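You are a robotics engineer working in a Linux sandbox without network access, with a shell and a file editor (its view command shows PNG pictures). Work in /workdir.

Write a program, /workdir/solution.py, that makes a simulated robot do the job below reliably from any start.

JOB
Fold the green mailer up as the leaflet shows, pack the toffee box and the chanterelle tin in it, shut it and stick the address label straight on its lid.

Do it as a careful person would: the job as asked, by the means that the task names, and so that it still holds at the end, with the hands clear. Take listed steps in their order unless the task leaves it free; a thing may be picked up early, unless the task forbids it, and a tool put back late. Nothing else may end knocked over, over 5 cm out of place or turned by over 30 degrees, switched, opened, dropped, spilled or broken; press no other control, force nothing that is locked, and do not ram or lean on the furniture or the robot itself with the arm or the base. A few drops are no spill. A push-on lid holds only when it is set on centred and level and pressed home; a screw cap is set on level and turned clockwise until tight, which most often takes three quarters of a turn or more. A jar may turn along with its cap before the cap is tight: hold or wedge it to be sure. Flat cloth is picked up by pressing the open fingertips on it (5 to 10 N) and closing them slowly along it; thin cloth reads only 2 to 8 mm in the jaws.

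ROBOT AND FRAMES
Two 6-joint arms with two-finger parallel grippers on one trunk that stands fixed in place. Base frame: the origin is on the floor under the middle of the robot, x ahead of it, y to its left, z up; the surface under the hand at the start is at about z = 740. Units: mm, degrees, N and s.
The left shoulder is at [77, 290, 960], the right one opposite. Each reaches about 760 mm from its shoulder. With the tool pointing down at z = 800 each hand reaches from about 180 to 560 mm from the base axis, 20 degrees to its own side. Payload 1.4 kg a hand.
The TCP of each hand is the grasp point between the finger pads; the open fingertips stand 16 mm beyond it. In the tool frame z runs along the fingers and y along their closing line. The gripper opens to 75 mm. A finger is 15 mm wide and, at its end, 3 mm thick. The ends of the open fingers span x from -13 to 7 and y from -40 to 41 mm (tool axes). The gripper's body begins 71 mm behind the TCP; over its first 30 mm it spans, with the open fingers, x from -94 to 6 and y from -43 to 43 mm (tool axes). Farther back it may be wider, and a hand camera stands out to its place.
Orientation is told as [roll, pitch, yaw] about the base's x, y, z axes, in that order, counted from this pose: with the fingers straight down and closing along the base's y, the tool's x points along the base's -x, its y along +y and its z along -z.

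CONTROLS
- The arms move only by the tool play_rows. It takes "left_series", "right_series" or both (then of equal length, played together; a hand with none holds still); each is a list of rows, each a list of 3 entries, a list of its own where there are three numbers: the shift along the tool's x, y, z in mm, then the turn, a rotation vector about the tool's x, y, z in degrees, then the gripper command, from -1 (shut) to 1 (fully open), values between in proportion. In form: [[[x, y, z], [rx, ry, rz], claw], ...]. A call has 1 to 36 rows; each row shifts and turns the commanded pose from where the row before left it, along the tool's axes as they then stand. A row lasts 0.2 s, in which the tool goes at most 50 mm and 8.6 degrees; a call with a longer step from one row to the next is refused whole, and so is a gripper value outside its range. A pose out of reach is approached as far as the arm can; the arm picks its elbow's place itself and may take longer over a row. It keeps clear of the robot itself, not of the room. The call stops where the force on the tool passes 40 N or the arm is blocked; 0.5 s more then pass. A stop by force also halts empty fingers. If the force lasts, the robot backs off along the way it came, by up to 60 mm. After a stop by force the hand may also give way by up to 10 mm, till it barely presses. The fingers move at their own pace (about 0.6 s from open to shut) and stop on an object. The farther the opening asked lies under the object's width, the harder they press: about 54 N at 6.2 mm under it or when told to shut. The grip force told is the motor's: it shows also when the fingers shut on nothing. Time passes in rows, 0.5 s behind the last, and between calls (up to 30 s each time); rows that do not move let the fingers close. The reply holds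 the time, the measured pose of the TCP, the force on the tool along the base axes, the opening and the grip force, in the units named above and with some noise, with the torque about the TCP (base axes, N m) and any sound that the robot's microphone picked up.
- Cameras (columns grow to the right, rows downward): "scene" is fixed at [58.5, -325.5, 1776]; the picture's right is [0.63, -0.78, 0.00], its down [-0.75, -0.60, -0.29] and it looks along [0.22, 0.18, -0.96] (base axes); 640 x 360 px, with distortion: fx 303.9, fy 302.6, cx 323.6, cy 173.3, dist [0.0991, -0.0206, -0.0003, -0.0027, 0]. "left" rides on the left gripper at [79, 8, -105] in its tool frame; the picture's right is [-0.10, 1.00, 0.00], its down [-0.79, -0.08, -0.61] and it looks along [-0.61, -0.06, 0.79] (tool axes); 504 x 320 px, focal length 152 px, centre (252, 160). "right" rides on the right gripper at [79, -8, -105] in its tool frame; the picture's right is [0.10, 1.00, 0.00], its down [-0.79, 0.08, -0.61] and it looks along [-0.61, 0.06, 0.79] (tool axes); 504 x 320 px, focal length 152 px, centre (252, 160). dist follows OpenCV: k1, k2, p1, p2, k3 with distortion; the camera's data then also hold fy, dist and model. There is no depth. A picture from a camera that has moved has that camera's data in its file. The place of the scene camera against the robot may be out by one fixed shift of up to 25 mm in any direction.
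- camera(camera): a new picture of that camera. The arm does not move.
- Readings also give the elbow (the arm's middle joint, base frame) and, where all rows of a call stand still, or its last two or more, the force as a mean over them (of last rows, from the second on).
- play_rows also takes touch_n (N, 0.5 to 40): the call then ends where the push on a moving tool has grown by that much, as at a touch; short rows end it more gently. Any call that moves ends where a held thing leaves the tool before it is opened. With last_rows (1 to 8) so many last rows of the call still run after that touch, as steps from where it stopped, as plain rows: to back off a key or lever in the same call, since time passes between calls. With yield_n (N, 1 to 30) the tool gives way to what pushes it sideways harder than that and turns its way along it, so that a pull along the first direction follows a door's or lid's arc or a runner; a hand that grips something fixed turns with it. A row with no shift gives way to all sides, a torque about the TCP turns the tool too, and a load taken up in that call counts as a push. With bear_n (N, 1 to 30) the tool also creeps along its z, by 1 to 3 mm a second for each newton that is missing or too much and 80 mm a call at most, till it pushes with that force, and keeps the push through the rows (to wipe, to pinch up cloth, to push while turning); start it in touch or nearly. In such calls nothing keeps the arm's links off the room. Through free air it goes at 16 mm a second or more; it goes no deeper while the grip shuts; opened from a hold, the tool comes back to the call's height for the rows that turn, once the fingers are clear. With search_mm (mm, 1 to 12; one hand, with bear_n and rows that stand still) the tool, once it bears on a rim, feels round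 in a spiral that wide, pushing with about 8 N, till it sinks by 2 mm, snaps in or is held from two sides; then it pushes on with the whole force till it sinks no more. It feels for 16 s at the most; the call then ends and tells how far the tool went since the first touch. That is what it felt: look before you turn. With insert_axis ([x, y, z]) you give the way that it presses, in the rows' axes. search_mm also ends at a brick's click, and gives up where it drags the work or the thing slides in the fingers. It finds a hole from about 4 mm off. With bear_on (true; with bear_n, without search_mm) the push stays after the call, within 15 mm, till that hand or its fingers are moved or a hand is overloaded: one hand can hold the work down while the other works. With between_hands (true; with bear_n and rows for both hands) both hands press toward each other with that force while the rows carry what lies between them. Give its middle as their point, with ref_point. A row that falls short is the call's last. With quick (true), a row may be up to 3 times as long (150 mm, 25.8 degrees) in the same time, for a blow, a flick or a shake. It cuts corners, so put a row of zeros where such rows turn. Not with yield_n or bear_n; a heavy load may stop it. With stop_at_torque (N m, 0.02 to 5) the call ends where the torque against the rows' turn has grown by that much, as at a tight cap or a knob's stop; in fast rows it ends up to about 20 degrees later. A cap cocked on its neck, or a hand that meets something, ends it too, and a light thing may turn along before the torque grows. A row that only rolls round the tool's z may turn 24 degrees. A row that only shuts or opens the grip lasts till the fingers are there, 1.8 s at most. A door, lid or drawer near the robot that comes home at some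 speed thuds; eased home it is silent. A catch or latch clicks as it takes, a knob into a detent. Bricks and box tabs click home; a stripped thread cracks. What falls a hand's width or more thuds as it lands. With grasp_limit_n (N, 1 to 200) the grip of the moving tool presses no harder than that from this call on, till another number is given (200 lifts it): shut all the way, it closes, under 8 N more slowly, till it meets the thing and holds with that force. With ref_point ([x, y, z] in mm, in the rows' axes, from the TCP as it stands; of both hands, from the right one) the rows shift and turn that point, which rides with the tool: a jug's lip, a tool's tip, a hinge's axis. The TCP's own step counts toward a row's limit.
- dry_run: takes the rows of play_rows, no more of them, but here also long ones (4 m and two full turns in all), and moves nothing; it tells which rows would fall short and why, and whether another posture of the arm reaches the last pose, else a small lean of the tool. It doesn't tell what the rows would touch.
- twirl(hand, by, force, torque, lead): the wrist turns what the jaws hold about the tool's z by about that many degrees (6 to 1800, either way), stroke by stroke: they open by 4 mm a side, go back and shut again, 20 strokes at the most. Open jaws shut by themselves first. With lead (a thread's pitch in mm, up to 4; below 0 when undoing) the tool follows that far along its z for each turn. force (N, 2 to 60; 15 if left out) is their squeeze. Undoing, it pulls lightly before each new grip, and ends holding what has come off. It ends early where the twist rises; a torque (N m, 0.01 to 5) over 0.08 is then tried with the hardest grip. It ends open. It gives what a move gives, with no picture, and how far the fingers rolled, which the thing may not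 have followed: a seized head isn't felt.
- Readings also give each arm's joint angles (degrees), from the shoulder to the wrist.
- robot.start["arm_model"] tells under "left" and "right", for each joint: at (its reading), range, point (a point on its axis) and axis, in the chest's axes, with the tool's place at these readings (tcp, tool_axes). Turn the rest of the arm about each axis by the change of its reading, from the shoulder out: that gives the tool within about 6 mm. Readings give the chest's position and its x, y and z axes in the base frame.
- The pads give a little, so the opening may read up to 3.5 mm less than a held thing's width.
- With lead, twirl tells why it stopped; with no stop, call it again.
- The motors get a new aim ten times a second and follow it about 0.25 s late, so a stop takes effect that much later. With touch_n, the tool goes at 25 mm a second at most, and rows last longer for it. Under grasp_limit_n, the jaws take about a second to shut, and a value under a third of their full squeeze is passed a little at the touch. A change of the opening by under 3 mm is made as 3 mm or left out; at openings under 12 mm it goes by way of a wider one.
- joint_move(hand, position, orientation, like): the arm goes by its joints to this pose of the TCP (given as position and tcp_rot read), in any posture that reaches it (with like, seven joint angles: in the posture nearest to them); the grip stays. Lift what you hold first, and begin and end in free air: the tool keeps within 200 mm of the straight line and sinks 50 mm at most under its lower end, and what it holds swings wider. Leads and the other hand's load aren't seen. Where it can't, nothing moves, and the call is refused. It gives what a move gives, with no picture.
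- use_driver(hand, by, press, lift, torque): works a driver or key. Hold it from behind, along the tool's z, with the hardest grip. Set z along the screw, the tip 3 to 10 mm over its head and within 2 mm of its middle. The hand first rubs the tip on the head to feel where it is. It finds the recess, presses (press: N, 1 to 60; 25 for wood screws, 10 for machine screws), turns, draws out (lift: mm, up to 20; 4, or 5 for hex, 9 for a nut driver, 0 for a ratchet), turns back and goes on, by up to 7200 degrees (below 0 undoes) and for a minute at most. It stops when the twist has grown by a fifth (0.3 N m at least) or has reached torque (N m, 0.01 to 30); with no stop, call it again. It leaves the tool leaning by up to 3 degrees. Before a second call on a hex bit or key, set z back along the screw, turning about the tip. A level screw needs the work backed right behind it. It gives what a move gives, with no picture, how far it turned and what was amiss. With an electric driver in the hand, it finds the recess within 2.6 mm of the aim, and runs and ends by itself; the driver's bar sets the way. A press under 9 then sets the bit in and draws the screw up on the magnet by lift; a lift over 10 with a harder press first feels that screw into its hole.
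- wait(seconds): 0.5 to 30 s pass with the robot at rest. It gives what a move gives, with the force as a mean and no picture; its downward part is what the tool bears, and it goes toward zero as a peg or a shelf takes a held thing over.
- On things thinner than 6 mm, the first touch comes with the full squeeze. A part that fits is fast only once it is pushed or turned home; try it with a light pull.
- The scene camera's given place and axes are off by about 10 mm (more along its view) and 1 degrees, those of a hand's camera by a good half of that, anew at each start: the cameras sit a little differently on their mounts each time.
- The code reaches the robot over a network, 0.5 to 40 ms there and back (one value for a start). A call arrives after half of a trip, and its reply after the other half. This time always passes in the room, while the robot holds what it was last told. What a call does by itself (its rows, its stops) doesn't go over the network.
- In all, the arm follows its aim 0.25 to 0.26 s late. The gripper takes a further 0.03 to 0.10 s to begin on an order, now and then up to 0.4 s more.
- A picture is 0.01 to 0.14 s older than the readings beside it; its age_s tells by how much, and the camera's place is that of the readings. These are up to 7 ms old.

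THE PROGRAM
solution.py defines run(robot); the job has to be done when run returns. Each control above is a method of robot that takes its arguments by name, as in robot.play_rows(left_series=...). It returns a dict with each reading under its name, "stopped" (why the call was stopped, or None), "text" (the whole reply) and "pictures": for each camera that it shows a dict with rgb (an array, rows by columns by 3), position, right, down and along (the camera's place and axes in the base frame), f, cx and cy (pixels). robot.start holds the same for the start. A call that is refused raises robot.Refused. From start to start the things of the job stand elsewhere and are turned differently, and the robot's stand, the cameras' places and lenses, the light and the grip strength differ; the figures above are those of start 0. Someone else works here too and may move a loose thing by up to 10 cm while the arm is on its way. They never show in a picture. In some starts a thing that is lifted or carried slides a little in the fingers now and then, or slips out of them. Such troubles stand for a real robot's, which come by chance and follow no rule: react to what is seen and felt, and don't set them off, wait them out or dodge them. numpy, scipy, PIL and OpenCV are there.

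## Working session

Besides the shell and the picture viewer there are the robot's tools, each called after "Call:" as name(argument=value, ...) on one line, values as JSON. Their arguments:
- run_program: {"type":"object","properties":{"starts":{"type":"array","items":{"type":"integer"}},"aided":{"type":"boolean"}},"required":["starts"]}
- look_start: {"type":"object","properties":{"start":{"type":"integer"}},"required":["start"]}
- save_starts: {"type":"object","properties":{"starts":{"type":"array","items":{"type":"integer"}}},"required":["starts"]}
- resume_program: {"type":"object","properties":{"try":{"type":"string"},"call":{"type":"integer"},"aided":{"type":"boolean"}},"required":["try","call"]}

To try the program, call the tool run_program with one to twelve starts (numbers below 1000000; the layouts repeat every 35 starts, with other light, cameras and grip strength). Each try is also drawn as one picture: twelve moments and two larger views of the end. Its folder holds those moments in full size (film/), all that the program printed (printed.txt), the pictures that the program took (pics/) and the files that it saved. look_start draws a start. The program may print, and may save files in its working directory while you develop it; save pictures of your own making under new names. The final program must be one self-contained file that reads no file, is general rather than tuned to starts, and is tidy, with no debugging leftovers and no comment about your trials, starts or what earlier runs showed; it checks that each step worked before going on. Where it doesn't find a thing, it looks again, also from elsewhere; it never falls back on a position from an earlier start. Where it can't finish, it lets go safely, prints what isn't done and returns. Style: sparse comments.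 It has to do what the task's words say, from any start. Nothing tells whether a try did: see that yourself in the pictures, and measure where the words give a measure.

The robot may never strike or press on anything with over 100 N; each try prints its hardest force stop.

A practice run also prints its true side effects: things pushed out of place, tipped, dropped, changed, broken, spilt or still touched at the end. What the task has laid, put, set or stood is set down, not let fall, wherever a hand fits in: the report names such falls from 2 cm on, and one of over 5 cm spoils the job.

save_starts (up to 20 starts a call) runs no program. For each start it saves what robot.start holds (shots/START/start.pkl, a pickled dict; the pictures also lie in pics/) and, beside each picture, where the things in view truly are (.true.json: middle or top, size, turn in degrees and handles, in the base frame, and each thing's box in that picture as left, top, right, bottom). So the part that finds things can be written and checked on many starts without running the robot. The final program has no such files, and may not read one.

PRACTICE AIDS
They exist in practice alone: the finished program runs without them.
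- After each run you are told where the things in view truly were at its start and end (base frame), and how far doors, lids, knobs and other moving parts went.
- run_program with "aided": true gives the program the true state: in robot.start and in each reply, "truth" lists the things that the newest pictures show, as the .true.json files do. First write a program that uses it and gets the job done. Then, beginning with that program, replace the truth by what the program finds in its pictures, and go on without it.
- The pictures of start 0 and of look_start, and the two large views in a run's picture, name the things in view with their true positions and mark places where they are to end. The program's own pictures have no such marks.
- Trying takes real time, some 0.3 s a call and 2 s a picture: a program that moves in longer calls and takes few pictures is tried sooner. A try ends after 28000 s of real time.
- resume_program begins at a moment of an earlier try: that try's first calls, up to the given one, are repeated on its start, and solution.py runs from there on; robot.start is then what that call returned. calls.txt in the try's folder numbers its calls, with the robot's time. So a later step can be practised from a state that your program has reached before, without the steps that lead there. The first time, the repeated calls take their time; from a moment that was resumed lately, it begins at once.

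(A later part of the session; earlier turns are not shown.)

```bash
cd /workdir; wc src/*.py; cat solution.py; cat /tmp/variant
```

```text
  386  2044 16292 src/a_base.py
  406  2563 20315 src/b_vision.py
  279  2005 13849 src/c_moves.py
  130   741  6802 src/d_plan.py
  289  1656 14955 src/e_bench.py
  458  1877 20704 src/f_job.py
 1948 10886 92917 total
exec(open('/workdir/dev/harness.py').read()); main.ATTEMPTS=1
V=int(open('/tmp/variant').read()); open('/tmp/variant','w').write(str(V+1))
def st(r): return ' '.join(f"{r.truth[k]['now']:.1f}" for k in('front wall','back wall','left front ear','left back ear','left outer wall','left wall top','left inner wall'))
def rolling(angle, lean, gap, R=42, F=3):
    return pose((0, 89 - R * sin(angle) + 5 * cos(angle), WALL + R * cos(angle) + 5 * sin(angle)), 30, lean, 0, gap,(0, -F * cos(angle), -F * sin(angle)), finger=-1)
_play0=Bench.play
def bplay(s,stroke,*parts,frame=None):
    r=s.hands.robot; a=s.arms[stroke.side]
    if len(stroke.enter)==17 and parts[0] is stroke.enter:
        _play0(s,stroke,stroke.enter[:11]); log('T',st(r))
        specs=[[(30,20,74),(45,15,74),(55,12,74),(65,8,74),(75,5,74),(83,2,74),(90,0,74),(100,0,74)],
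               [(30,20,74),(45,15,74,38),(60,10,74,30,4),(75,5,74,22,5),(90,0,74,18,7),(105,0,74,18,8),(105,0,74,30,5),(105,0,74,42)]][min(V,1)]
        for sp in specs:
            _play0(s,stroke,[rolling(*sp)]); log('T',sp,st(r),s.mailer.local(a.now.p).round(),truth(r))
        for p in stroke.work[:-1]:
            s.hands.go(a,s.mailer.put([p]),8); log('T',p.p.round(),p.gap,st(r))
        stroke.work[:]=stroke.work[-1:]
    else: _play0(s,stroke,*parts,frame=frame)
Bench.play=bplay
def run(robot): dev(robot,6,(86,5,2))
1# NOTES (dev)
```

```bash
cd /workdir; cat src/a_base.py src/c_moves.py
```

```text
"""Fold the green mailer, pack it, shut it and stick the address label on its lid."""
from collections import namedtuple
from functools import lru_cache

import cv2
import numpy as np
from scipy.ndimage import map_coordinates
from scipy.spatial import ConvexHull, cKDTree
from scipy.spatial.transform import Rotation

TABLE = 740.0
X, Y, Z = np.eye(3)
POINTING_DOWN = np.diag([-1.0, 1.0, -1.0])
TIP = np.array([1.5, 0.0, 16.0])
OPEN = 75.0
JOINT_STIFFNESS = np.array([400, 360, 300, 14, 14, 11.0])  # N m / rad
TILTS = np.array(sorted(range(-30, 55, 5), key=abs))[:, None]
PLATFORM_FRONT, PLATFORM_BOTTOM, PLATFORM_TOP = 162, 785, 850


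class Setback(Exception):
    """Something went wrong; the step may be tried again."""


# ---------------------------------------------------------------- geometry

def vec(*values):
    return np.array(values, float)


def sin(deg):
    return np.sin(np.radians(deg))


def cos(deg):
    return np.cos(np.radians(deg))


def wrap(deg):
    return (deg + 180) % 360 - 180


def norm(v):
    return np.linalg.norm(v, axis=-1)


def turn(axis, deg=None):
    """Rotation about an axis; without an angle the axis is a rotation vector in degrees."""
    length = norm(axis)
    if length < 1e-9:
        return np.eye(3)
    x, y, z = np.asarray(axis) / length
    cross = np.array([[0, -z, y], [z, 0, -x], [-y, x, 0]])
    deg = length if deg is None else deg
    return np.eye(3) + sin(deg) * cross + (1 - cos(deg)) * cross @ cross


def rotvec(R):
    return Rotation.from_matrix(R).as_rotvec(degrees=True)


def grid(*axes):
    return np.stack(np.meshgrid(*axes, indexing="ij"), -1).reshape(-1, len(axes))


def block(xs, ys, zs):
    return grid(xs, ys, zs).astype(float)


def interpolated(keys, spacing=(15, 15, 6)):
    parts = [np.linspace(a, b, int(np.abs((b - a) / spacing).max()) + 2)[1:] for a, b in zip(keys, keys[1:])]
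    return np.vstack([keys[0], *parts])


Pose = namedtuple("Pose", "p R gap force")


def pose(at, pitch=0, lean=0, yaw=0, gap=0, force=(0, 0, 0), finger=0):
    """A fingertip pose, told for the left hand; the right hand takes its mirror image.

    The tip leads away from the robot by pitch and toward the other hand by lean; yaw swings
    the camera outward. With finger = -1 or 1 the place is that of one finger, not the middle.
    """
    axis = vec(np.tan(np.radians(pitch)), -np.tan(np.radians(lean)), -1)
    tilt = turn(np.cross(-Z, axis), np.degrees(np.arccos(1 / norm(axis))))
    R = tilt @ turn(Z, -yaw) @ POINTING_DOWN
    return Pose(vec(*at) - finger * gap / 2 * R[:, 1], R, gap, vec(*force))


def shifted(p, by, **changes):
    return p._replace(p=p.p + by, **changes)


class Frame:
    def __init__(self, origin, R):
        self.origin, self.R = origin, R

    @classmethod
    def on_table(cls, x, y, heading, height=0):
        return cls(vec(x, y, TABLE + height), turn(Z, heading))

    @property
    def heading(self):
        return np.degrees(np.arctan2(self.R[1, 0], self.R[0, 0]))

    @property
    def place(self):
        return vec(*self.origin[:2], self.heading)

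    def world(self, points):
        return np.asarray(points, float) @ self.R.T + self.origin

    def local(self, points):
        return (np.asarray(points, float) - self.origin) @ self.R

    def sub(self, at=(0, 0, 0), axis=Z, deg=0):
        return Frame(self.world(at), self.R @ turn(axis, deg))

    def put(self, poses, side=1):
        m = vec(1, side, 1)
        return [Pose(self.world(p.p * m), self.R @ (p.R * np.outer(m, m)), p.gap, self.R @ (p.force * m))
                for p in poses]


BASE = Frame.on_table(0, 0, 0)


def camera_frame(picture):
    axes = np.array([picture[name] for name in ("right", "down", "along")]).T
    return Frame(vec(*picture["position"]), Rotation.from_matrix(axes).as_matrix())


def gripper_parts(gap):
    """Corners of the gripper's convex parts, in the tool's axes from the fingertip."""
    outline = [(-3.5, 16, 2.5), (-13, 4, 5), (-30, -15, 10), (-52, -41, 19), (-91, -53, 27)]
    parts = [np.vstack([block([x, 7], [s * gap / 2, s * min(gap / 2 + thick, 62)], [z]) for x, z, thick in pair])
             for s in (1, -1) for pair in (outline[:4], outline[3:])]
    parts += [block([-94, 8], [-48, 48], [-62, -90]), block([-73, -13], [-30, 30], [-90, -200]),
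              block([0, 80], [-8, 8], [-110, -124]), block([72, 100], [-22, 22], [-100, -128])]
    return [part - TIP for part in parts]


@lru_cache(maxsize=None)
def gripper_shape(gap):
    """Points on the gripper, and the faces of each of its parts."""
    parts = gripper_parts(gap)
    points = [(part + np.roll(part, shift, 0)) / 2 for part in parts for shift in (0, 1, 4)]
    return np.vstack(points), [ConvexHull(part).equations for part in parts]


def gripper_points(poses):
    return np.vstack([gripper_shape(round(p.gap))[0] @ p.R.T + p.p for p in poses])


def clearance(p, points):
    """How far the gripper keeps from the points, at least."""
    local = (points - p.p) @ p.R
    local = np.vstack([local[norm(local) < 260], 260 * Z])
    return min((local @ faces[:, :3].T + faces[:, 3]).max(1).min() for faces in gripper_shape(round(p.gap))[1])


# -------------------------------------------------------------------- arms

class Arm:
    """Kinematics of one arm, with the joint and camera offsets found by calibration."""

    def __init__(self, start, name):
        self.name, self.side = name, 1 if name == "left" else -1
        model, chest = start["arm_model"][name], np.array(start["chest position"])
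        used = [0, 1, 3, 4, 5, 6]
        points, axes = np.array(model["point"])[used] + chest, np.array(model["axis"])[used]
        tcp, R = np.array(model["tcp"]) + chest, np.array(model["tool_axes"]).T
        wrist = points[5] + axes[5] * ((points[4] - points[5]) @ axes[5])
        self.base = points[0] * (1, 1, 0)
        self.shoulder = vec(norm((points[1] - self.base)[:2]), 0, points[1][2])
        self.links = norm(np.diff([points[1], points[2], points[3], wrist], axis=0))
        self.hand = (tcp - wrist) @ R + TIP
        self.limits = np.tile([-360.0, 360.0], (6, 1))
        now = self.inverse(tcp + R @ TIP, R)[0]
        sense = np.sign((self.forward(now)[3] * axes).sum(1))[:, None]
        span = np.array(model["range"])[used] - np.array(model["at"])[used, None]
        self.limits = np.sort(now[:, None] + sense * span)
        self.offsets, self.mount, self.stand = np.zeros(6), np.zeros(6), Frame(np.zeros(3), np.eye(3))
        self.table = None  # the table's colour in this arm's camera
        self.read(start)
        self.command, self.goal = self.reading, self.now
        tip, R = self.reading
        camera = camera_frame(start["pictures"][name])
        self.seat = Frame((camera.origin - tip) @ R, R.T @ camera.R)

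    def forward(self, q):
        """Fingertip, tool axes, joint places and joint axes at these angles."""
        swing = turn(Z, q[0])
        places = [self.base, self.base + swing @ self.shoulder]
        for length, slope in zip(self.links, np.cumsum(q[1:4])):
            places.append(places[-1] + swing @ vec(sin(slope), 0, cos(slope)) * length)
        wrist = swing @ turn(Y, slope)
        R = wrist @ turn(X, q[4]) @ turn(Z, q[5])
        axes = [Z] + [swing[:, 1]] * 3 + [wrist[:, 0], R[:, 2]]
        return places[-1] + R @ self.hand, R, np.array(places + places[-1:]), np.array(axes)

    def inverse(self, p, R):
        """Joint angles and their least distance from a limit; takes stacks of poses too."""
        w = p - R @ self.hand - self.base
        swing = np.arctan2(w[..., 1], w[..., 0])
        c, s = np.cos(swing)[..., None], np.sin(swing)[..., None]
        ahead, across = c * R[..., 0, :] + s * R[..., 1, :], c * R[..., 1, :] - s * R[..., 0, :]
        slope = np.arctan2(ahead[..., 2], R[..., 2, 2]) % (2 * np.pi)
        a, b, last = self.links
        r = norm(w[..., :2]) - self.shoulder[0] - last * np.sin(slope)
        z = w[..., 2] - self.shoulder[2] - last * np.cos(slope)
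        bend = np.arccos(np.clip((r * r + z * z - a * a - b * b) / (2 * a * b), -1, 1))
        upper = np.arctan2(r, z) - np.arctan2(b * np.sin(bend), a + b * np.cos(bend))
        q = np.degrees(np.stack([swing, upper, bend, slope - upper - bend, -np.arcsin(across[..., 2].clip(-1, 1)),
                                 np.arctan2(across[..., 0], across[..., 1])], -1))
        margin = np.minimum(q - self.limits[:, 0], self.limits[:, 1] - q).min(-1)
        return q, np.minimum(margin, (a + b - np.hypot(r, z)) / 2)

    def solve(self, p, R):
        """Motor angles that truly bring the fingertip to this pose, and their margin."""
        q, margin = self.inverse(self.stand.local(p), self.stand.R.T @ R)
        q = q - self.offsets
        return q, np.minimum(margin, np.minimum(q - self.limits[:, 0], self.limits[:, 1] - q).min(-1))

    def margin(self, poses):
        return self.solve(np.array([p.p for p in poses]), np.array([p.R for p in poses]))[1].min()

    def aim(self, goal):
        """Motor angles for a pose, wound up so that the soft joints push with its force."""
        q = self.solve(goal.p, goal.R)[0]
        tip, _, places, axes = self.forward(q)
        return q + np.degrees(np.cross(axes, (tip - places) / 1000) @ goal.force / JOINT_STIFFNESS)

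    def give(self, goal, way):
        """By how many millimetres a newton more winds the joints up along a way."""
        tips = [self.forward(self.aim(goal._replace(force=force)))[0] for force in (way, 0 * way)]
        return (tips[0] - tips[1]) @ way

    def true_pose(self, q):
        tip, R = self.forward(q + self.offsets)[:2]
        return Pose(self.stand.world(tip), self.stand.R @ R, self.gap, np.zeros(3))

    @property
    def now(self):
        return self.true_pose(self.joints)

    def read(self, reply):
        R = Rotation.from_euler("xyz", reply[self.name + "_tcp_rot"], degrees=True).as_matrix() @ POINTING_DOWN
        self.reading = np.array(reply[self.name + "_position"]) + R @ TIP, R
        self.joints = self.inverse(*self.reading)[0]
        self.gap = reply[self.name + "_finger_gap"]

    def eased(self, poses):
        """The poses, tilted as little as brings them well within reach."""
        out = np.mean([p.p for p in poses], 0) - self.base
        tilts = Rotation.from_rotvec(TILTS * np.cross(out, Z) / norm(out[:2]), degrees=True).as_matrix()
        margins = self.solve(np.array([p.p for p in poses]), tilts[:, None] @ np.array([p.R for p in poses]))[1]
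        return [p._replace(R=tilts[np.minimum(margins.min(1), 10).argmax()] @ p.R) for p in poses]

    def sweep(self, poses):
        """The poses that the hand passes on its way, joint by joint, through these."""
        angles, gap = [self.solve(p.p, p.R)[0] for p in poses], max(p.gap for p in poses)
        return [self.true_pose(q)._replace(gap=gap) for q in interpolated(angles, (2.5, 2.5, 3, 6, 6, 8))]

    def hull(self):
        """Convex parts of the gripper and the arm where they are now."""
        p = self.now
        joints = self.stand.world(self.forward(self.joints + self.offsets)[2][1:5])
        cube = block([-42, 42], [-42, 42], [-42, 42])
        return ([part @ p.R.T + p.p for part in gripper_parts(self.gap)]
                + [np.vstack([a + cube, b + cube]) for a, b in zip(joints, joints[1:])])


class Hands:
    """Plays fingertip poses on both arms and keeps track of what they were last told."""

    def __init__(self, robot):
        self.robot = robot
        self.left, self.right = self.arms = [Arm(robot.start, name) for name in ("left", "right")]
        self.heard = ""

    def update(self, reply):
        for arm in self.arms:
            arm.read(reply)
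        self.heard += "".join(line for line in reply.get("text", "").splitlines() if line.startswith("heard"))
        return reply

    def other(self, arm):
        return self.right if arm is self.left else self.left

    def wait(self, seconds):
        self.update(self.robot.wait(seconds=seconds))

    def go(self, arm, poses, step=15, **options):
        return self.play({arm: self.straight(arm, poses, step)}, **options)

    def go_both(self, paths, step=15):
        return self.play({arm: self.straight(arm, poses, step) for arm, poses in paths.items()})

    def travel(self, paths):
        """Moves through free air, joint by joint, so that the way is always within reach."""
        return self.play({arm: self.by_joints(arm, poses) for arm, poses in paths.items()})

    def grip(self, arm, gap, **options):
        return self.go(arm, [arm.goal._replace(gap=gap)], **options)

    def drive(self, arm, poses, step, most, holder=None):
        """Follows poses against a resistance, aiming beyond each by what the fingertip stayed behind before.

        With a holder, the poses go along with that hand as it gives way.
        """
        lead, first = np.zeros(3), holder and holder.now
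        for p in poses:
            if holder:
                spin = holder.now.R @ first.R.T
                p, = Frame(holder.now.p - spin @ first.p, spin).put([p])
            if not self.go(arm, [shifted(p, lead * p.force.any())], step):
                return False
            lead += 0.7 * (p.p - arm.now.p)
            lead *= min(1, most * arm.give(p, lead / norm(lead)) / norm(lead))
        return True

    @staticmethod
    def between(start, end, step):
        spin = rotvec(start[1].T @ end[1])
        n = int(max(norm(end[0] - start[0]) / step, norm(spin) / 8)) + 1
        return [(start[0] + (end[0] - start[0]) * t, start[1] @ turn(spin * t)) for t in np.arange(1, n + 1) / n]

    def straight(self, arm, poses, step):
        path, last = [], arm.command
        for arm.goal in poses:
            end = arm.forward(arm.aim(arm.goal))[:2]
            path += [(*p, arm.goal.gap) for p in self.between(last, end, step)]
            last = end
        return path

    def by_joints(self, arm, poses):
        path, last = [], arm.command
        for arm.goal in poses:
            q0, q1 = arm.inverse(*last)[0], arm.aim(arm.goal)
            n = int(np.abs((q1 - q0) * (1.5, 1.5, 1.5, 1, 1, 1)).max() / 7) + 1
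            for q in np.linspace(q0, q1, n + 1)[1:]:
                path += [(*p, arm.goal.gap) for p in self.between(last, arm.forward(q)[:2], 46)]
                last = path[-1][:2]
        return path

    @staticmethod
    def rows(arm, path):
        rows, (p0, R0) = [], arm.command
        for p, R, gap in path:
            shift = ((p - R @ TIP) - (p0 - R0 @ TIP)) @ R0
            rows.append([shift.tolist(), rotvec(R0.T @ R).tolist(), float(np.clip(gap / OPEN * 2 - 1, -1, 1))])
            p0, R0 = p, R
        return rows

    def play(self, paths, **options):
        """Plays the paths together; False if a hand was stopped for good or fell short."""
        for _ in range(4):
            n = max(map(len, paths.values()))
            paths = {arm: path + path[-1:] * (n - len(path)) for arm, path in paths.items()}
            for first in range(0, n, 36):
                part = {arm: path[first:first + 36] for arm, path in paths.items()}
< truncated lines 363-364 >
...robot.play_rows(**series, **options))
                for arm, path in part.items():
                    arm.command = path[-1][:2]
                short = "short by" in reply["text"]
                if reply["stopped"] or short:
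                    break
            else:
                return True
            # After a stop the robot counts further rows from where the hands are.
            for arm in self.arms if reply["stopped"] else part:
                arm.command = arm.reading
            if short or "left the tool" not in reply["stopped"]:
                return False
            done = first + np.argmin(sum(norm([p[0] - arm.reading[0] for p in path]) for arm, path in part.items()))
            paths = {arm: self.between_rows(arm, path[done:]) for arm, path in paths.items()}
            for arm in set(self.arms) - set(paths):
                paths[arm] = self.straight(arm, [arm.goal], 15)
        return False

    def between_rows(self, arm, path):
        return [(*p, path[0][2]) for p in self.between(arm.command, path[0], 15)] + path[1:]


# --------------------------------------------------------------- the moves
# Told for the left hand, in the mailer's frame unless another is given.

LEFT, RIGHT = 1, -1
LOCAL = Frame(np.zeros(3), np.eye(3))
SIDEWAYS = LOCAL.sub((0, 30, 0), Z, -90)


class Stroke:
    """One piece of handwork: through the air to hover, then enter, work and leave."""

    def __init__(self, side, hover, enter, work=(), leave=(), frame=LOCAL, step=12):
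        self.side, self.step = side, step
        self.hover, self.enter, self.work, self.leave = (frame.put(p, side) for p in (hover, enter, work, leave))
        self.poses = self.hover + self.enter + self.work + self.leave


def level(y, z, lean, push=0, down=0, pitch=0):
    return pose((0, y, z), pitch, lean, force=(0, -push, -down))


def behind(hinge, angle, radius, lean, force=0, pitch=0):
    """The finger behind a wall that stands at this angle, pushing it on."""
    return level(hinge + radius * cos(angle) + 4 * sin(angle), radius * sin(angle) - 4 * cos(angle), lean,
                 force * sin(angle), -force * cos(angle), pitch)


def hold_down(side, y, lean):
    return Stroke(side, [level(y, 70, lean)], [level(y, 25, lean)],
                  [level(y, 8, lean), level(y, 3, lean, 0, 5), level(y, 3, lean, 0, 12), level(y, 3, lean, 2, 22)],
                  [level(y, 3, lean), level(y + 5, 85, lean)], SIDEWAYS, 8)


def nudge(side, hinge, length):
    """Lifts a flat flap by friction on its edge, so that it keeps a gap for a finger."""
    def lifting(angle, push):
        return level(hinge + 2 + length * cos(angle), 2 + length * sin(angle), min(-12, -2 - angle), push)

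    edge = hinge + length
    return Stroke(side, [level(edge + 19, 60, -5)],
                  [level(edge + 18, 25, -12), level(edge + 9, 6, -12), level(edge + 9, 0, -12, 0, 12)],
                  [level(edge + 8, 0, -12, 0, 4), level(edge + 2, 0, -12, 3, 4), level(edge + 2, 0, -12, 12, 4)]
                  + [lifting(angle, 12) for angle in np.linspace(0, 27, 8)[1:]],
                  [lifting(18, 6.6), lifting(9, 3.3), lifting(4, 0), level(edge + 18, 15, -12)], SIDEWAYS)


FRONT_HOLD, FRONT_NUDGE = hold_down(LEFT, 18, 45), nudge(RIGHT, HALF_DEPTH, WALL)
FRONT_RAISE = Stroke(
    RIGHT, [level(135, 40, 35)], [level(135, 15, 35), level(124.5, 2, 35), level(112.5, 2, 35)],
    [behind(HALF_DEPTH, angle, 52, 35, 4) for angle in (20, 40, 60, 80, 100, 120, 135, 146)],
    [behind(HALF_DEPTH, *spec) for spec in ((120, 52, 35, 2), (95, 52, 35), (70, 55, 35))] + [level(106, 95, 20)],
    SIDEWAYS, 15)
TUCK_HOLD, TUCK_NUDGE = hold_down(RIGHT, -170, 45), nudge(LEFT, TUCK_HINGE, TUCK)
BACK_HOLD = hold_down(RIGHT, 19, 19)
BACK_RAISE = Stroke(
    LEFT, [level(297, 40, 35)], [level(297, 15, 35), level(286.5, 2, 35), level(270.5, 2, 35)],
    [behind(HALF_DEPTH, *spec) for spec in (
        (15, 210, 35, 1), (30, 205, 45, 1), (45, 200, 60, 1), (60, 185, 63, 1), (72, 130, 63, 2), (78, 80, 58, 3),
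        (85, 50, 55, 5), (100, 50, 53, 6))], [], SIDEWAYS, 15)


def crease_back(depth):
    """Presses the leaning back wall on down, so far that it springs back to upright."""
    pressing = zip((112, 124, 135, 145, 153, depth - 3, depth, depth, depth), (7, 9, 11, 13, 15, 17, 18, 18, 18))
    return Stroke(LEFT, [], [], [behind(HALF_DEPTH, angle, 50, 50, force) for angle, force in pressing],
                  [behind(HALF_DEPTH, *spec) for spec in ((140, 50, 50, 6), (120, 50, 50, 2), (95, 50, 52), (70, 50, 58))]
                  + [level(147, 35, 55), level(235, 60, 40), level(260, 130, 15)], SIDEWAYS, 8)


def pinch_front(side, lean):
    def at(x, z, gap, down=0):
        return pose((x, 45 + (z - 29) * sin(lean), z), 0, lean, 90, gap, (0, 0, -down))
    return Stroke(side, [at(-62, 95, 36)], [at(-60, 29, 36)], [at(-60, 29, 0), at(-HALF_DEPTH, 29, 0, 8)],
                  [at(-HALF_DEPTH, 29, 36), at(-60, 105, 36)], step=15)


LEFT_PINCH, RIGHT_PINCH = pinch_front(LEFT, 15), pinch_front(RIGHT, 40)


def fold_ear(side, end, angle=0):
    """end: 1 for the back ear, -1 for the front one; angle: how it stands."""
    def at(angle, force=0, radius=38):
        return pose((end * (HALF_DEPTH - radius * sin(angle - 10)), 90 + radius * cos(angle - 10), 13),
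                    np.interp(angle, [45, 120], [15, 30]) if end > 0 else 30, np.interp(angle, [-40, 20], [52, 45]),
                    force=(-end * force * cos(angle), -force * sin(angle), 0))

    first = min(angle, 0) - 22
    outside = at(first - 3, 0, 60)
    return Stroke(side, [pose((outside.p[0], 175, 45), 25, 50)], [outside, at(first)],
                  [at(a, 2) for a in np.linspace(first + 15, 142, 12)],
                  [at(110, 1), at(90, 0, 42), at(70, 0, 52), at(90)._replace(p=vec(0, 150, 50))], step=15)


def level_ear(back):
    """Draws the back wall upright by its left ear, which would else stand in the side wall's way."""
    def at(angle, gap, z=40, down=0):
        return LOCAL.sub((HALF_DEPTH, 0, 0), Y, 90 - angle).put([pose((-36, 91, z), 33, gap=gap, force=(0, 0, -down))])[0]
    return Stroke(LEFT, [at(back, 45, 100)], [at(back, 45), at(back, 0)], [at(92, 0, down=2)],
                  [at(92, 30), at(88, 30, 100)], step=10)


def slip_under(side):
    return Stroke(side, [level(245, 45, 35, pitch=10)], [level(238, 6, 35, pitch=10), level(207, 5, 35, pitch=10)])


def roll_wall(side):
    """Raises the outer wall and rolls the inner one over it with the open jaws.

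    They sink as they shut, so that the finger's friction draws the inner wall down to its slots.
    """
    def rolling(angle, lean, gap):
        return pose((0, 89 - 42 * sin(angle) + 5 * cos(angle), WALL + 42 * cos(angle) + 5 * sin(angle)), 30, lean, 0, gap,
                    (0, -3 * cos(angle), -3 * sin(angle)), finger=-1)

    return Stroke(
        side, [],
        [behind(HALF_WIDTH, angle, 105, lean, force, pitch) for angle, pitch, lean, force in (
            (15, 10, 35, 1), (30, 10, 40, 1), (45, 15, 50, 1), (60, 20, 50, 1), (75, 25, 45, 1), (90, 30, 35, 2))]
        + [rolling(*spec) for spec in ((0, 35, 15), (5, 33, 30), (10, 30, 45), (15, 27, 60), (20, 24, 74), (30, 20, 74),
                                       (45, 15, 74), (60, 10, 74), (75, 5, 74), (90, 0, 74), (100, 0, 74))],
        [pose((0, RIDGE, z), 30, gap=gap, force=(0, 0, -2)) for z, gap in (
            (45, 74), (32, 74), (24, 74), (23, 55), (22, 40), (21, 30), (19, 23), (16, 18), (13, 14), (10, 0))],
        [pose((0, RIDGE, 12), 30, gap=40), pose((-10, RIDGE, 85), 25, gap=40)], step=8)


def press_ridge(side, across):
    """On the ridge's inner edge the fingertips have the best lever on the tabs."""
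    def at(z, down=0):
        return pose((0, across, z), 25, gap=4, force=(0, 0, -down))
    return Stroke(side, [at(90)], [at(LID_HEIGHT + 2)], [at(LID_HEIGHT, down) for down in (10, 20, 28, 28)],
                  [at(LID_HEIGHT, 10), at(LID_HEIGHT), at(95)], step=5)


def pinch_side(side):
    def at(x, z, gap, lean=0, down=0):
        return pose((x, RIDGE, z), 30, lean, 0, gap, (0, 0, -down))
    return Stroke(side, [at(-10, 90, 45)], [at(0, 30, 45)], [at(0, 30, 0), at(0, 30, 0, -3, 6)],
                  [at(0, 30, 45), at(-10, 95, 45)], step=15)


SIDE_HOLD = pinch_side(LEFT)


def pick_up(tilt, gap):
    """In a frame whose y runs along the thing."""
    def at(z, gap):
        return pose((0, 0, z), 0, tilt, 90, gap)
    return Stroke(LEFT, [at(95, gap)], [at(35, gap), at(8, gap)], [at(8, 0)], [at(110, 0)])


def lay_in(tilt, height, gap):
    def at(x, y, z, gap=0, down=0):
        return pose((x, y, z), 0, tilt, 90, gap, (0, 0, -down))
    return Stroke(LEFT, [at(-10, 220, 110)], [at(-5, 0, 95)], [at(0, 0, height + 20), at(0, 0, height + 8, down=2)],
                  [at(0, 0, height + 8, gap), at(0, 0, 100, gap)])


def lid_frame(angle):
    """z runs up the lid, x out of its top; angle 0 is upright, 90 shut."""
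    return LOCAL.sub((HALF_DEPTH, 0, 62.5), Y, -angle)


LID_WORK = 15


def at_lid_side(x, y, z, gap=0, force=(0, 0, 0), finger=0):
    return pose((x, y, z), 0, 66, 90, gap, force, finger)


def grab_lid(angle):
    """Takes the lid by its side and swings it from this angle to where its flaps are folded."""
    lid = lid_frame(angle)
    swing = zip(np.linspace(angle, LID_WORK, 8), [0] + [2] * 6 + [8])
    return Stroke(RIGHT, lid.put([pose((10, 150, 60), 15, 60, 90, 70)]),
                  lid.put([pose((10, 110, 50), 8, 64, 90, 70), at_lid_side(8, 68, 42, 70), at_lid_side(0, 68, 42, 30),
                           at_lid_side(0, 68, 42)]),
                  [lid_frame(a).put([at_lid_side(0, 68, 42, force=(0, 0, -down))])[0] for a, down in swing],
                  lid_frame(LID_WORK).put([at_lid_side(0, 68, 42, 40), at_lid_side(0, 165, 80, 40)]), step=15)


def curling(angle, radius, force):
    """Inner finger's place across and beyond a lid flap's hinge, its push, and the opening that clears the lid."""
    force *= np.interp(angle, [-10, 15, 100, 130], [0, 1, 1, 0.7])
    return (4 * cos(angle) - radius * sin(angle), radius * cos(angle) + 4 * sin(angle),
            -force * cos(angle), -force * sin(angle), 60 if angle <= 90 else min(60, radius * sin(angle) + 22))


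def fold_tuck():
    """The flap is left short of a right angle: its spring against the front wall keeps the lid shut."""
    def at(angle, radius=40, force=7.5):
        x, z, fx, fz, gap = curling(angle, radius, force)
        return pose((x, 20, LID_DEPTH + z), 5, 12, 90, gap, (fx, 0, fz), finger=-1)

    return Stroke(LEFT, [pose((30, 30, 180), 5, 12, 90, 60, finger=-1)], [at(-30)], [at(angle) for angle in np.linspace(-15, 120, 10)],
                  [at(95, 40, 2), at(70, 40, 0), at(40, 50, 0), pose((0, 60, 180), 5, 12, 90, 60, finger=-1)],
                  lid_frame(LID_WORK), 10)


def fold_wing(side):
    def at(angle, radius, force):
        x, y, fx, fy, gap = curling(angle, radius, force)
        return at_lid_side(x, LID_HALF_WIDTH + y, 46, gap, (fx, fy, 0), finger=-1)

    return Stroke(side, [at_lid_side(40, 165, 70, 50, finger=-1)], [at_lid_side(38, 118, 46, 50, finger=-1), at(-15, 40, 0)],
                  [at(angle, np.interp(angle, [75, 135], [40, 30]), 4.5) for angle in (5, 15, 25, 35, 48, 62, 78, 95, 115, 135)]
                  + [at_lid_side(-6, 60, 46, 24), at_lid_side(-1.5, 57, 46)],
                  [at(150, 25, 0), at(120, 25, 0), at(90, 25, 0), pose((-25, 150, 70), 10, 60, 90, 50, finger=-1)],
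                  lid_frame(LID_WORK), 10)


def tuck_in(lid, tuck):
    """One finger draws the lid down by its flap; the jaws then squeeze the fold, so that the flap passes the front wall."""
    def at(lid, tuck, slack, force=(0, 0, 0), above=0):
        flap, pitch = lid_frame(lid).sub((0, 0, LID_DEPTH), Y, -tuck), max(lid + tuck / 2 - 90, 5)
        gap = (38 * sin(tuck) + 3) / cos(lid - pitch) + slack
        return pose(flap.world((2.5 + above, -5, 38)), pitch, 27, 90, gap, flap.R @ force, finger=-1)

    drawing = [at(angle, 86, 12, (-3.5, 0, 0.5)) for angle in np.arange(lid + 3, 48, 7)]
    return Stroke(RIGHT, [at(lid, tuck, 20, above=40)], [at(lid, tuck, 20, above=10)] + drawing,
                  [at(*spec, (-1, 0, 2.5)) for spec in ((50, 88, 2), (51, 100, 0), (52, 115, -1), (54, 128, -2), (60, 128, -2),
                                                        (66, 128, -2), (70, 128, -2))], step=8)


def press_lid():
    """The rear finger takes the lid on down while the front one passes outside the box."""
    def at(lid, pitch, gap, force, above=0):
        frame = lid_frame(lid)
        return pose(frame.world((2.5 + above, -5, 76)), pitch, 27, 90, gap, -force * frame.R[:, 0], finger=1)

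    return Stroke(RIGHT, [at(70, 15, OPEN, 0, 45)], [at(70, 15, OPEN, 0, 10)],
                  [at(*spec) for spec in ((71, 35, 38, 4), (72, 25, 44, 5), (74, 15, 54, 6), (77, 15, 70, 7), (84, 15, 70, 9),
                                          (90, 15, 70, 11), (90, 15, 70, 18))],
                  [at(90, 15, 70, 0), at(90, 15, 70, 0, 60)], step=6)


def peel(pitch, yaw):
    """In the label's frame: the near finger bends the tab up, the jaws take it and draw the label off."""
    def at(x, z, gap):
        return pose((TAB - LABEL_LENGTH / 2 + x, 0, z), pitch, 0, yaw, gap, finger=-np.sign(yaw))
    return Stroke(RIGHT, [at(-42, 70, 60)], [at(-38, -18, 60), at(-18, -18, 60)],
                  [at(-14, -8, 50), at(-10, 0, 35), at(-6, 5, 20), at(-4, 7, 10), at(-3, 7, 0)],
                  [at(-3, 20, 0), at(10, 50, 0), at(35, 85, 0), at(35, 130, 0)], step=5)


LABEL_PLACE = vec(0, -19, LID_HEIGHT)


def lay_label(yaw):
    """The hanging label's far edge sticks first; the hand then sinks toward the front and slips off."""
    R = LOCAL.put([pose((0, 0, 0), 25, 0, yaw)], RIGHT)[0].R
    touch = (LABEL_PLACE + X * LABEL_LENGTH / 2 - R @ (97 * Z)) * (1, -1, 1)

    def at(x, z, gap=0):
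        return pose((touch[0] + x, touch[1], LID_HEIGHT + z), 25, 0, yaw, gap)

    high = touch[2] - LID_HEIGHT
    return Stroke(RIGHT, [at(0, high + 30)], [at(0, high + 8), at(0, high - 3)],
                  [at(-10, 75), at(-24, 53), at(-36, 32), at(-44, 17)],
                  [at(-44, 17, 16), at(-58, 11, 16), at(-66, 9, 16), at(-90, 9, 16), at(-110, 70, 16)], step=4)


def on_lid(x, y, z, down=0):
    return pose((x, y, LID_HEIGHT + z), 0, 55, 90, force=(0, 0, -down))


BOX_HOLD = Stroke(LEFT, [on_lid(35, 130, 70)], [on_lid(35, 62, 12), on_lid(35, 62, -2)], [on_lid(35, 62, -2, 12)],
                  [on_lid(35, 62, -2), on_lid(35, 70, 40)], step=8)


def wipe(across):
    y = LABEL_PLACE[1] + across
    return Stroke(LEFT, [on_lid(45, y, 30)], [on_lid(45, y, 5), on_lid(45, y, 0, 6)], [on_lid(-50, y, 0, 6)],
                  [on_lid(-50, y, 30)], step=10)


def beside_box(out, z, push=0):
    return pose((0, HALF_WIDTH + 3 + out, z), 0, 20, force=(0, -push, 0))
```

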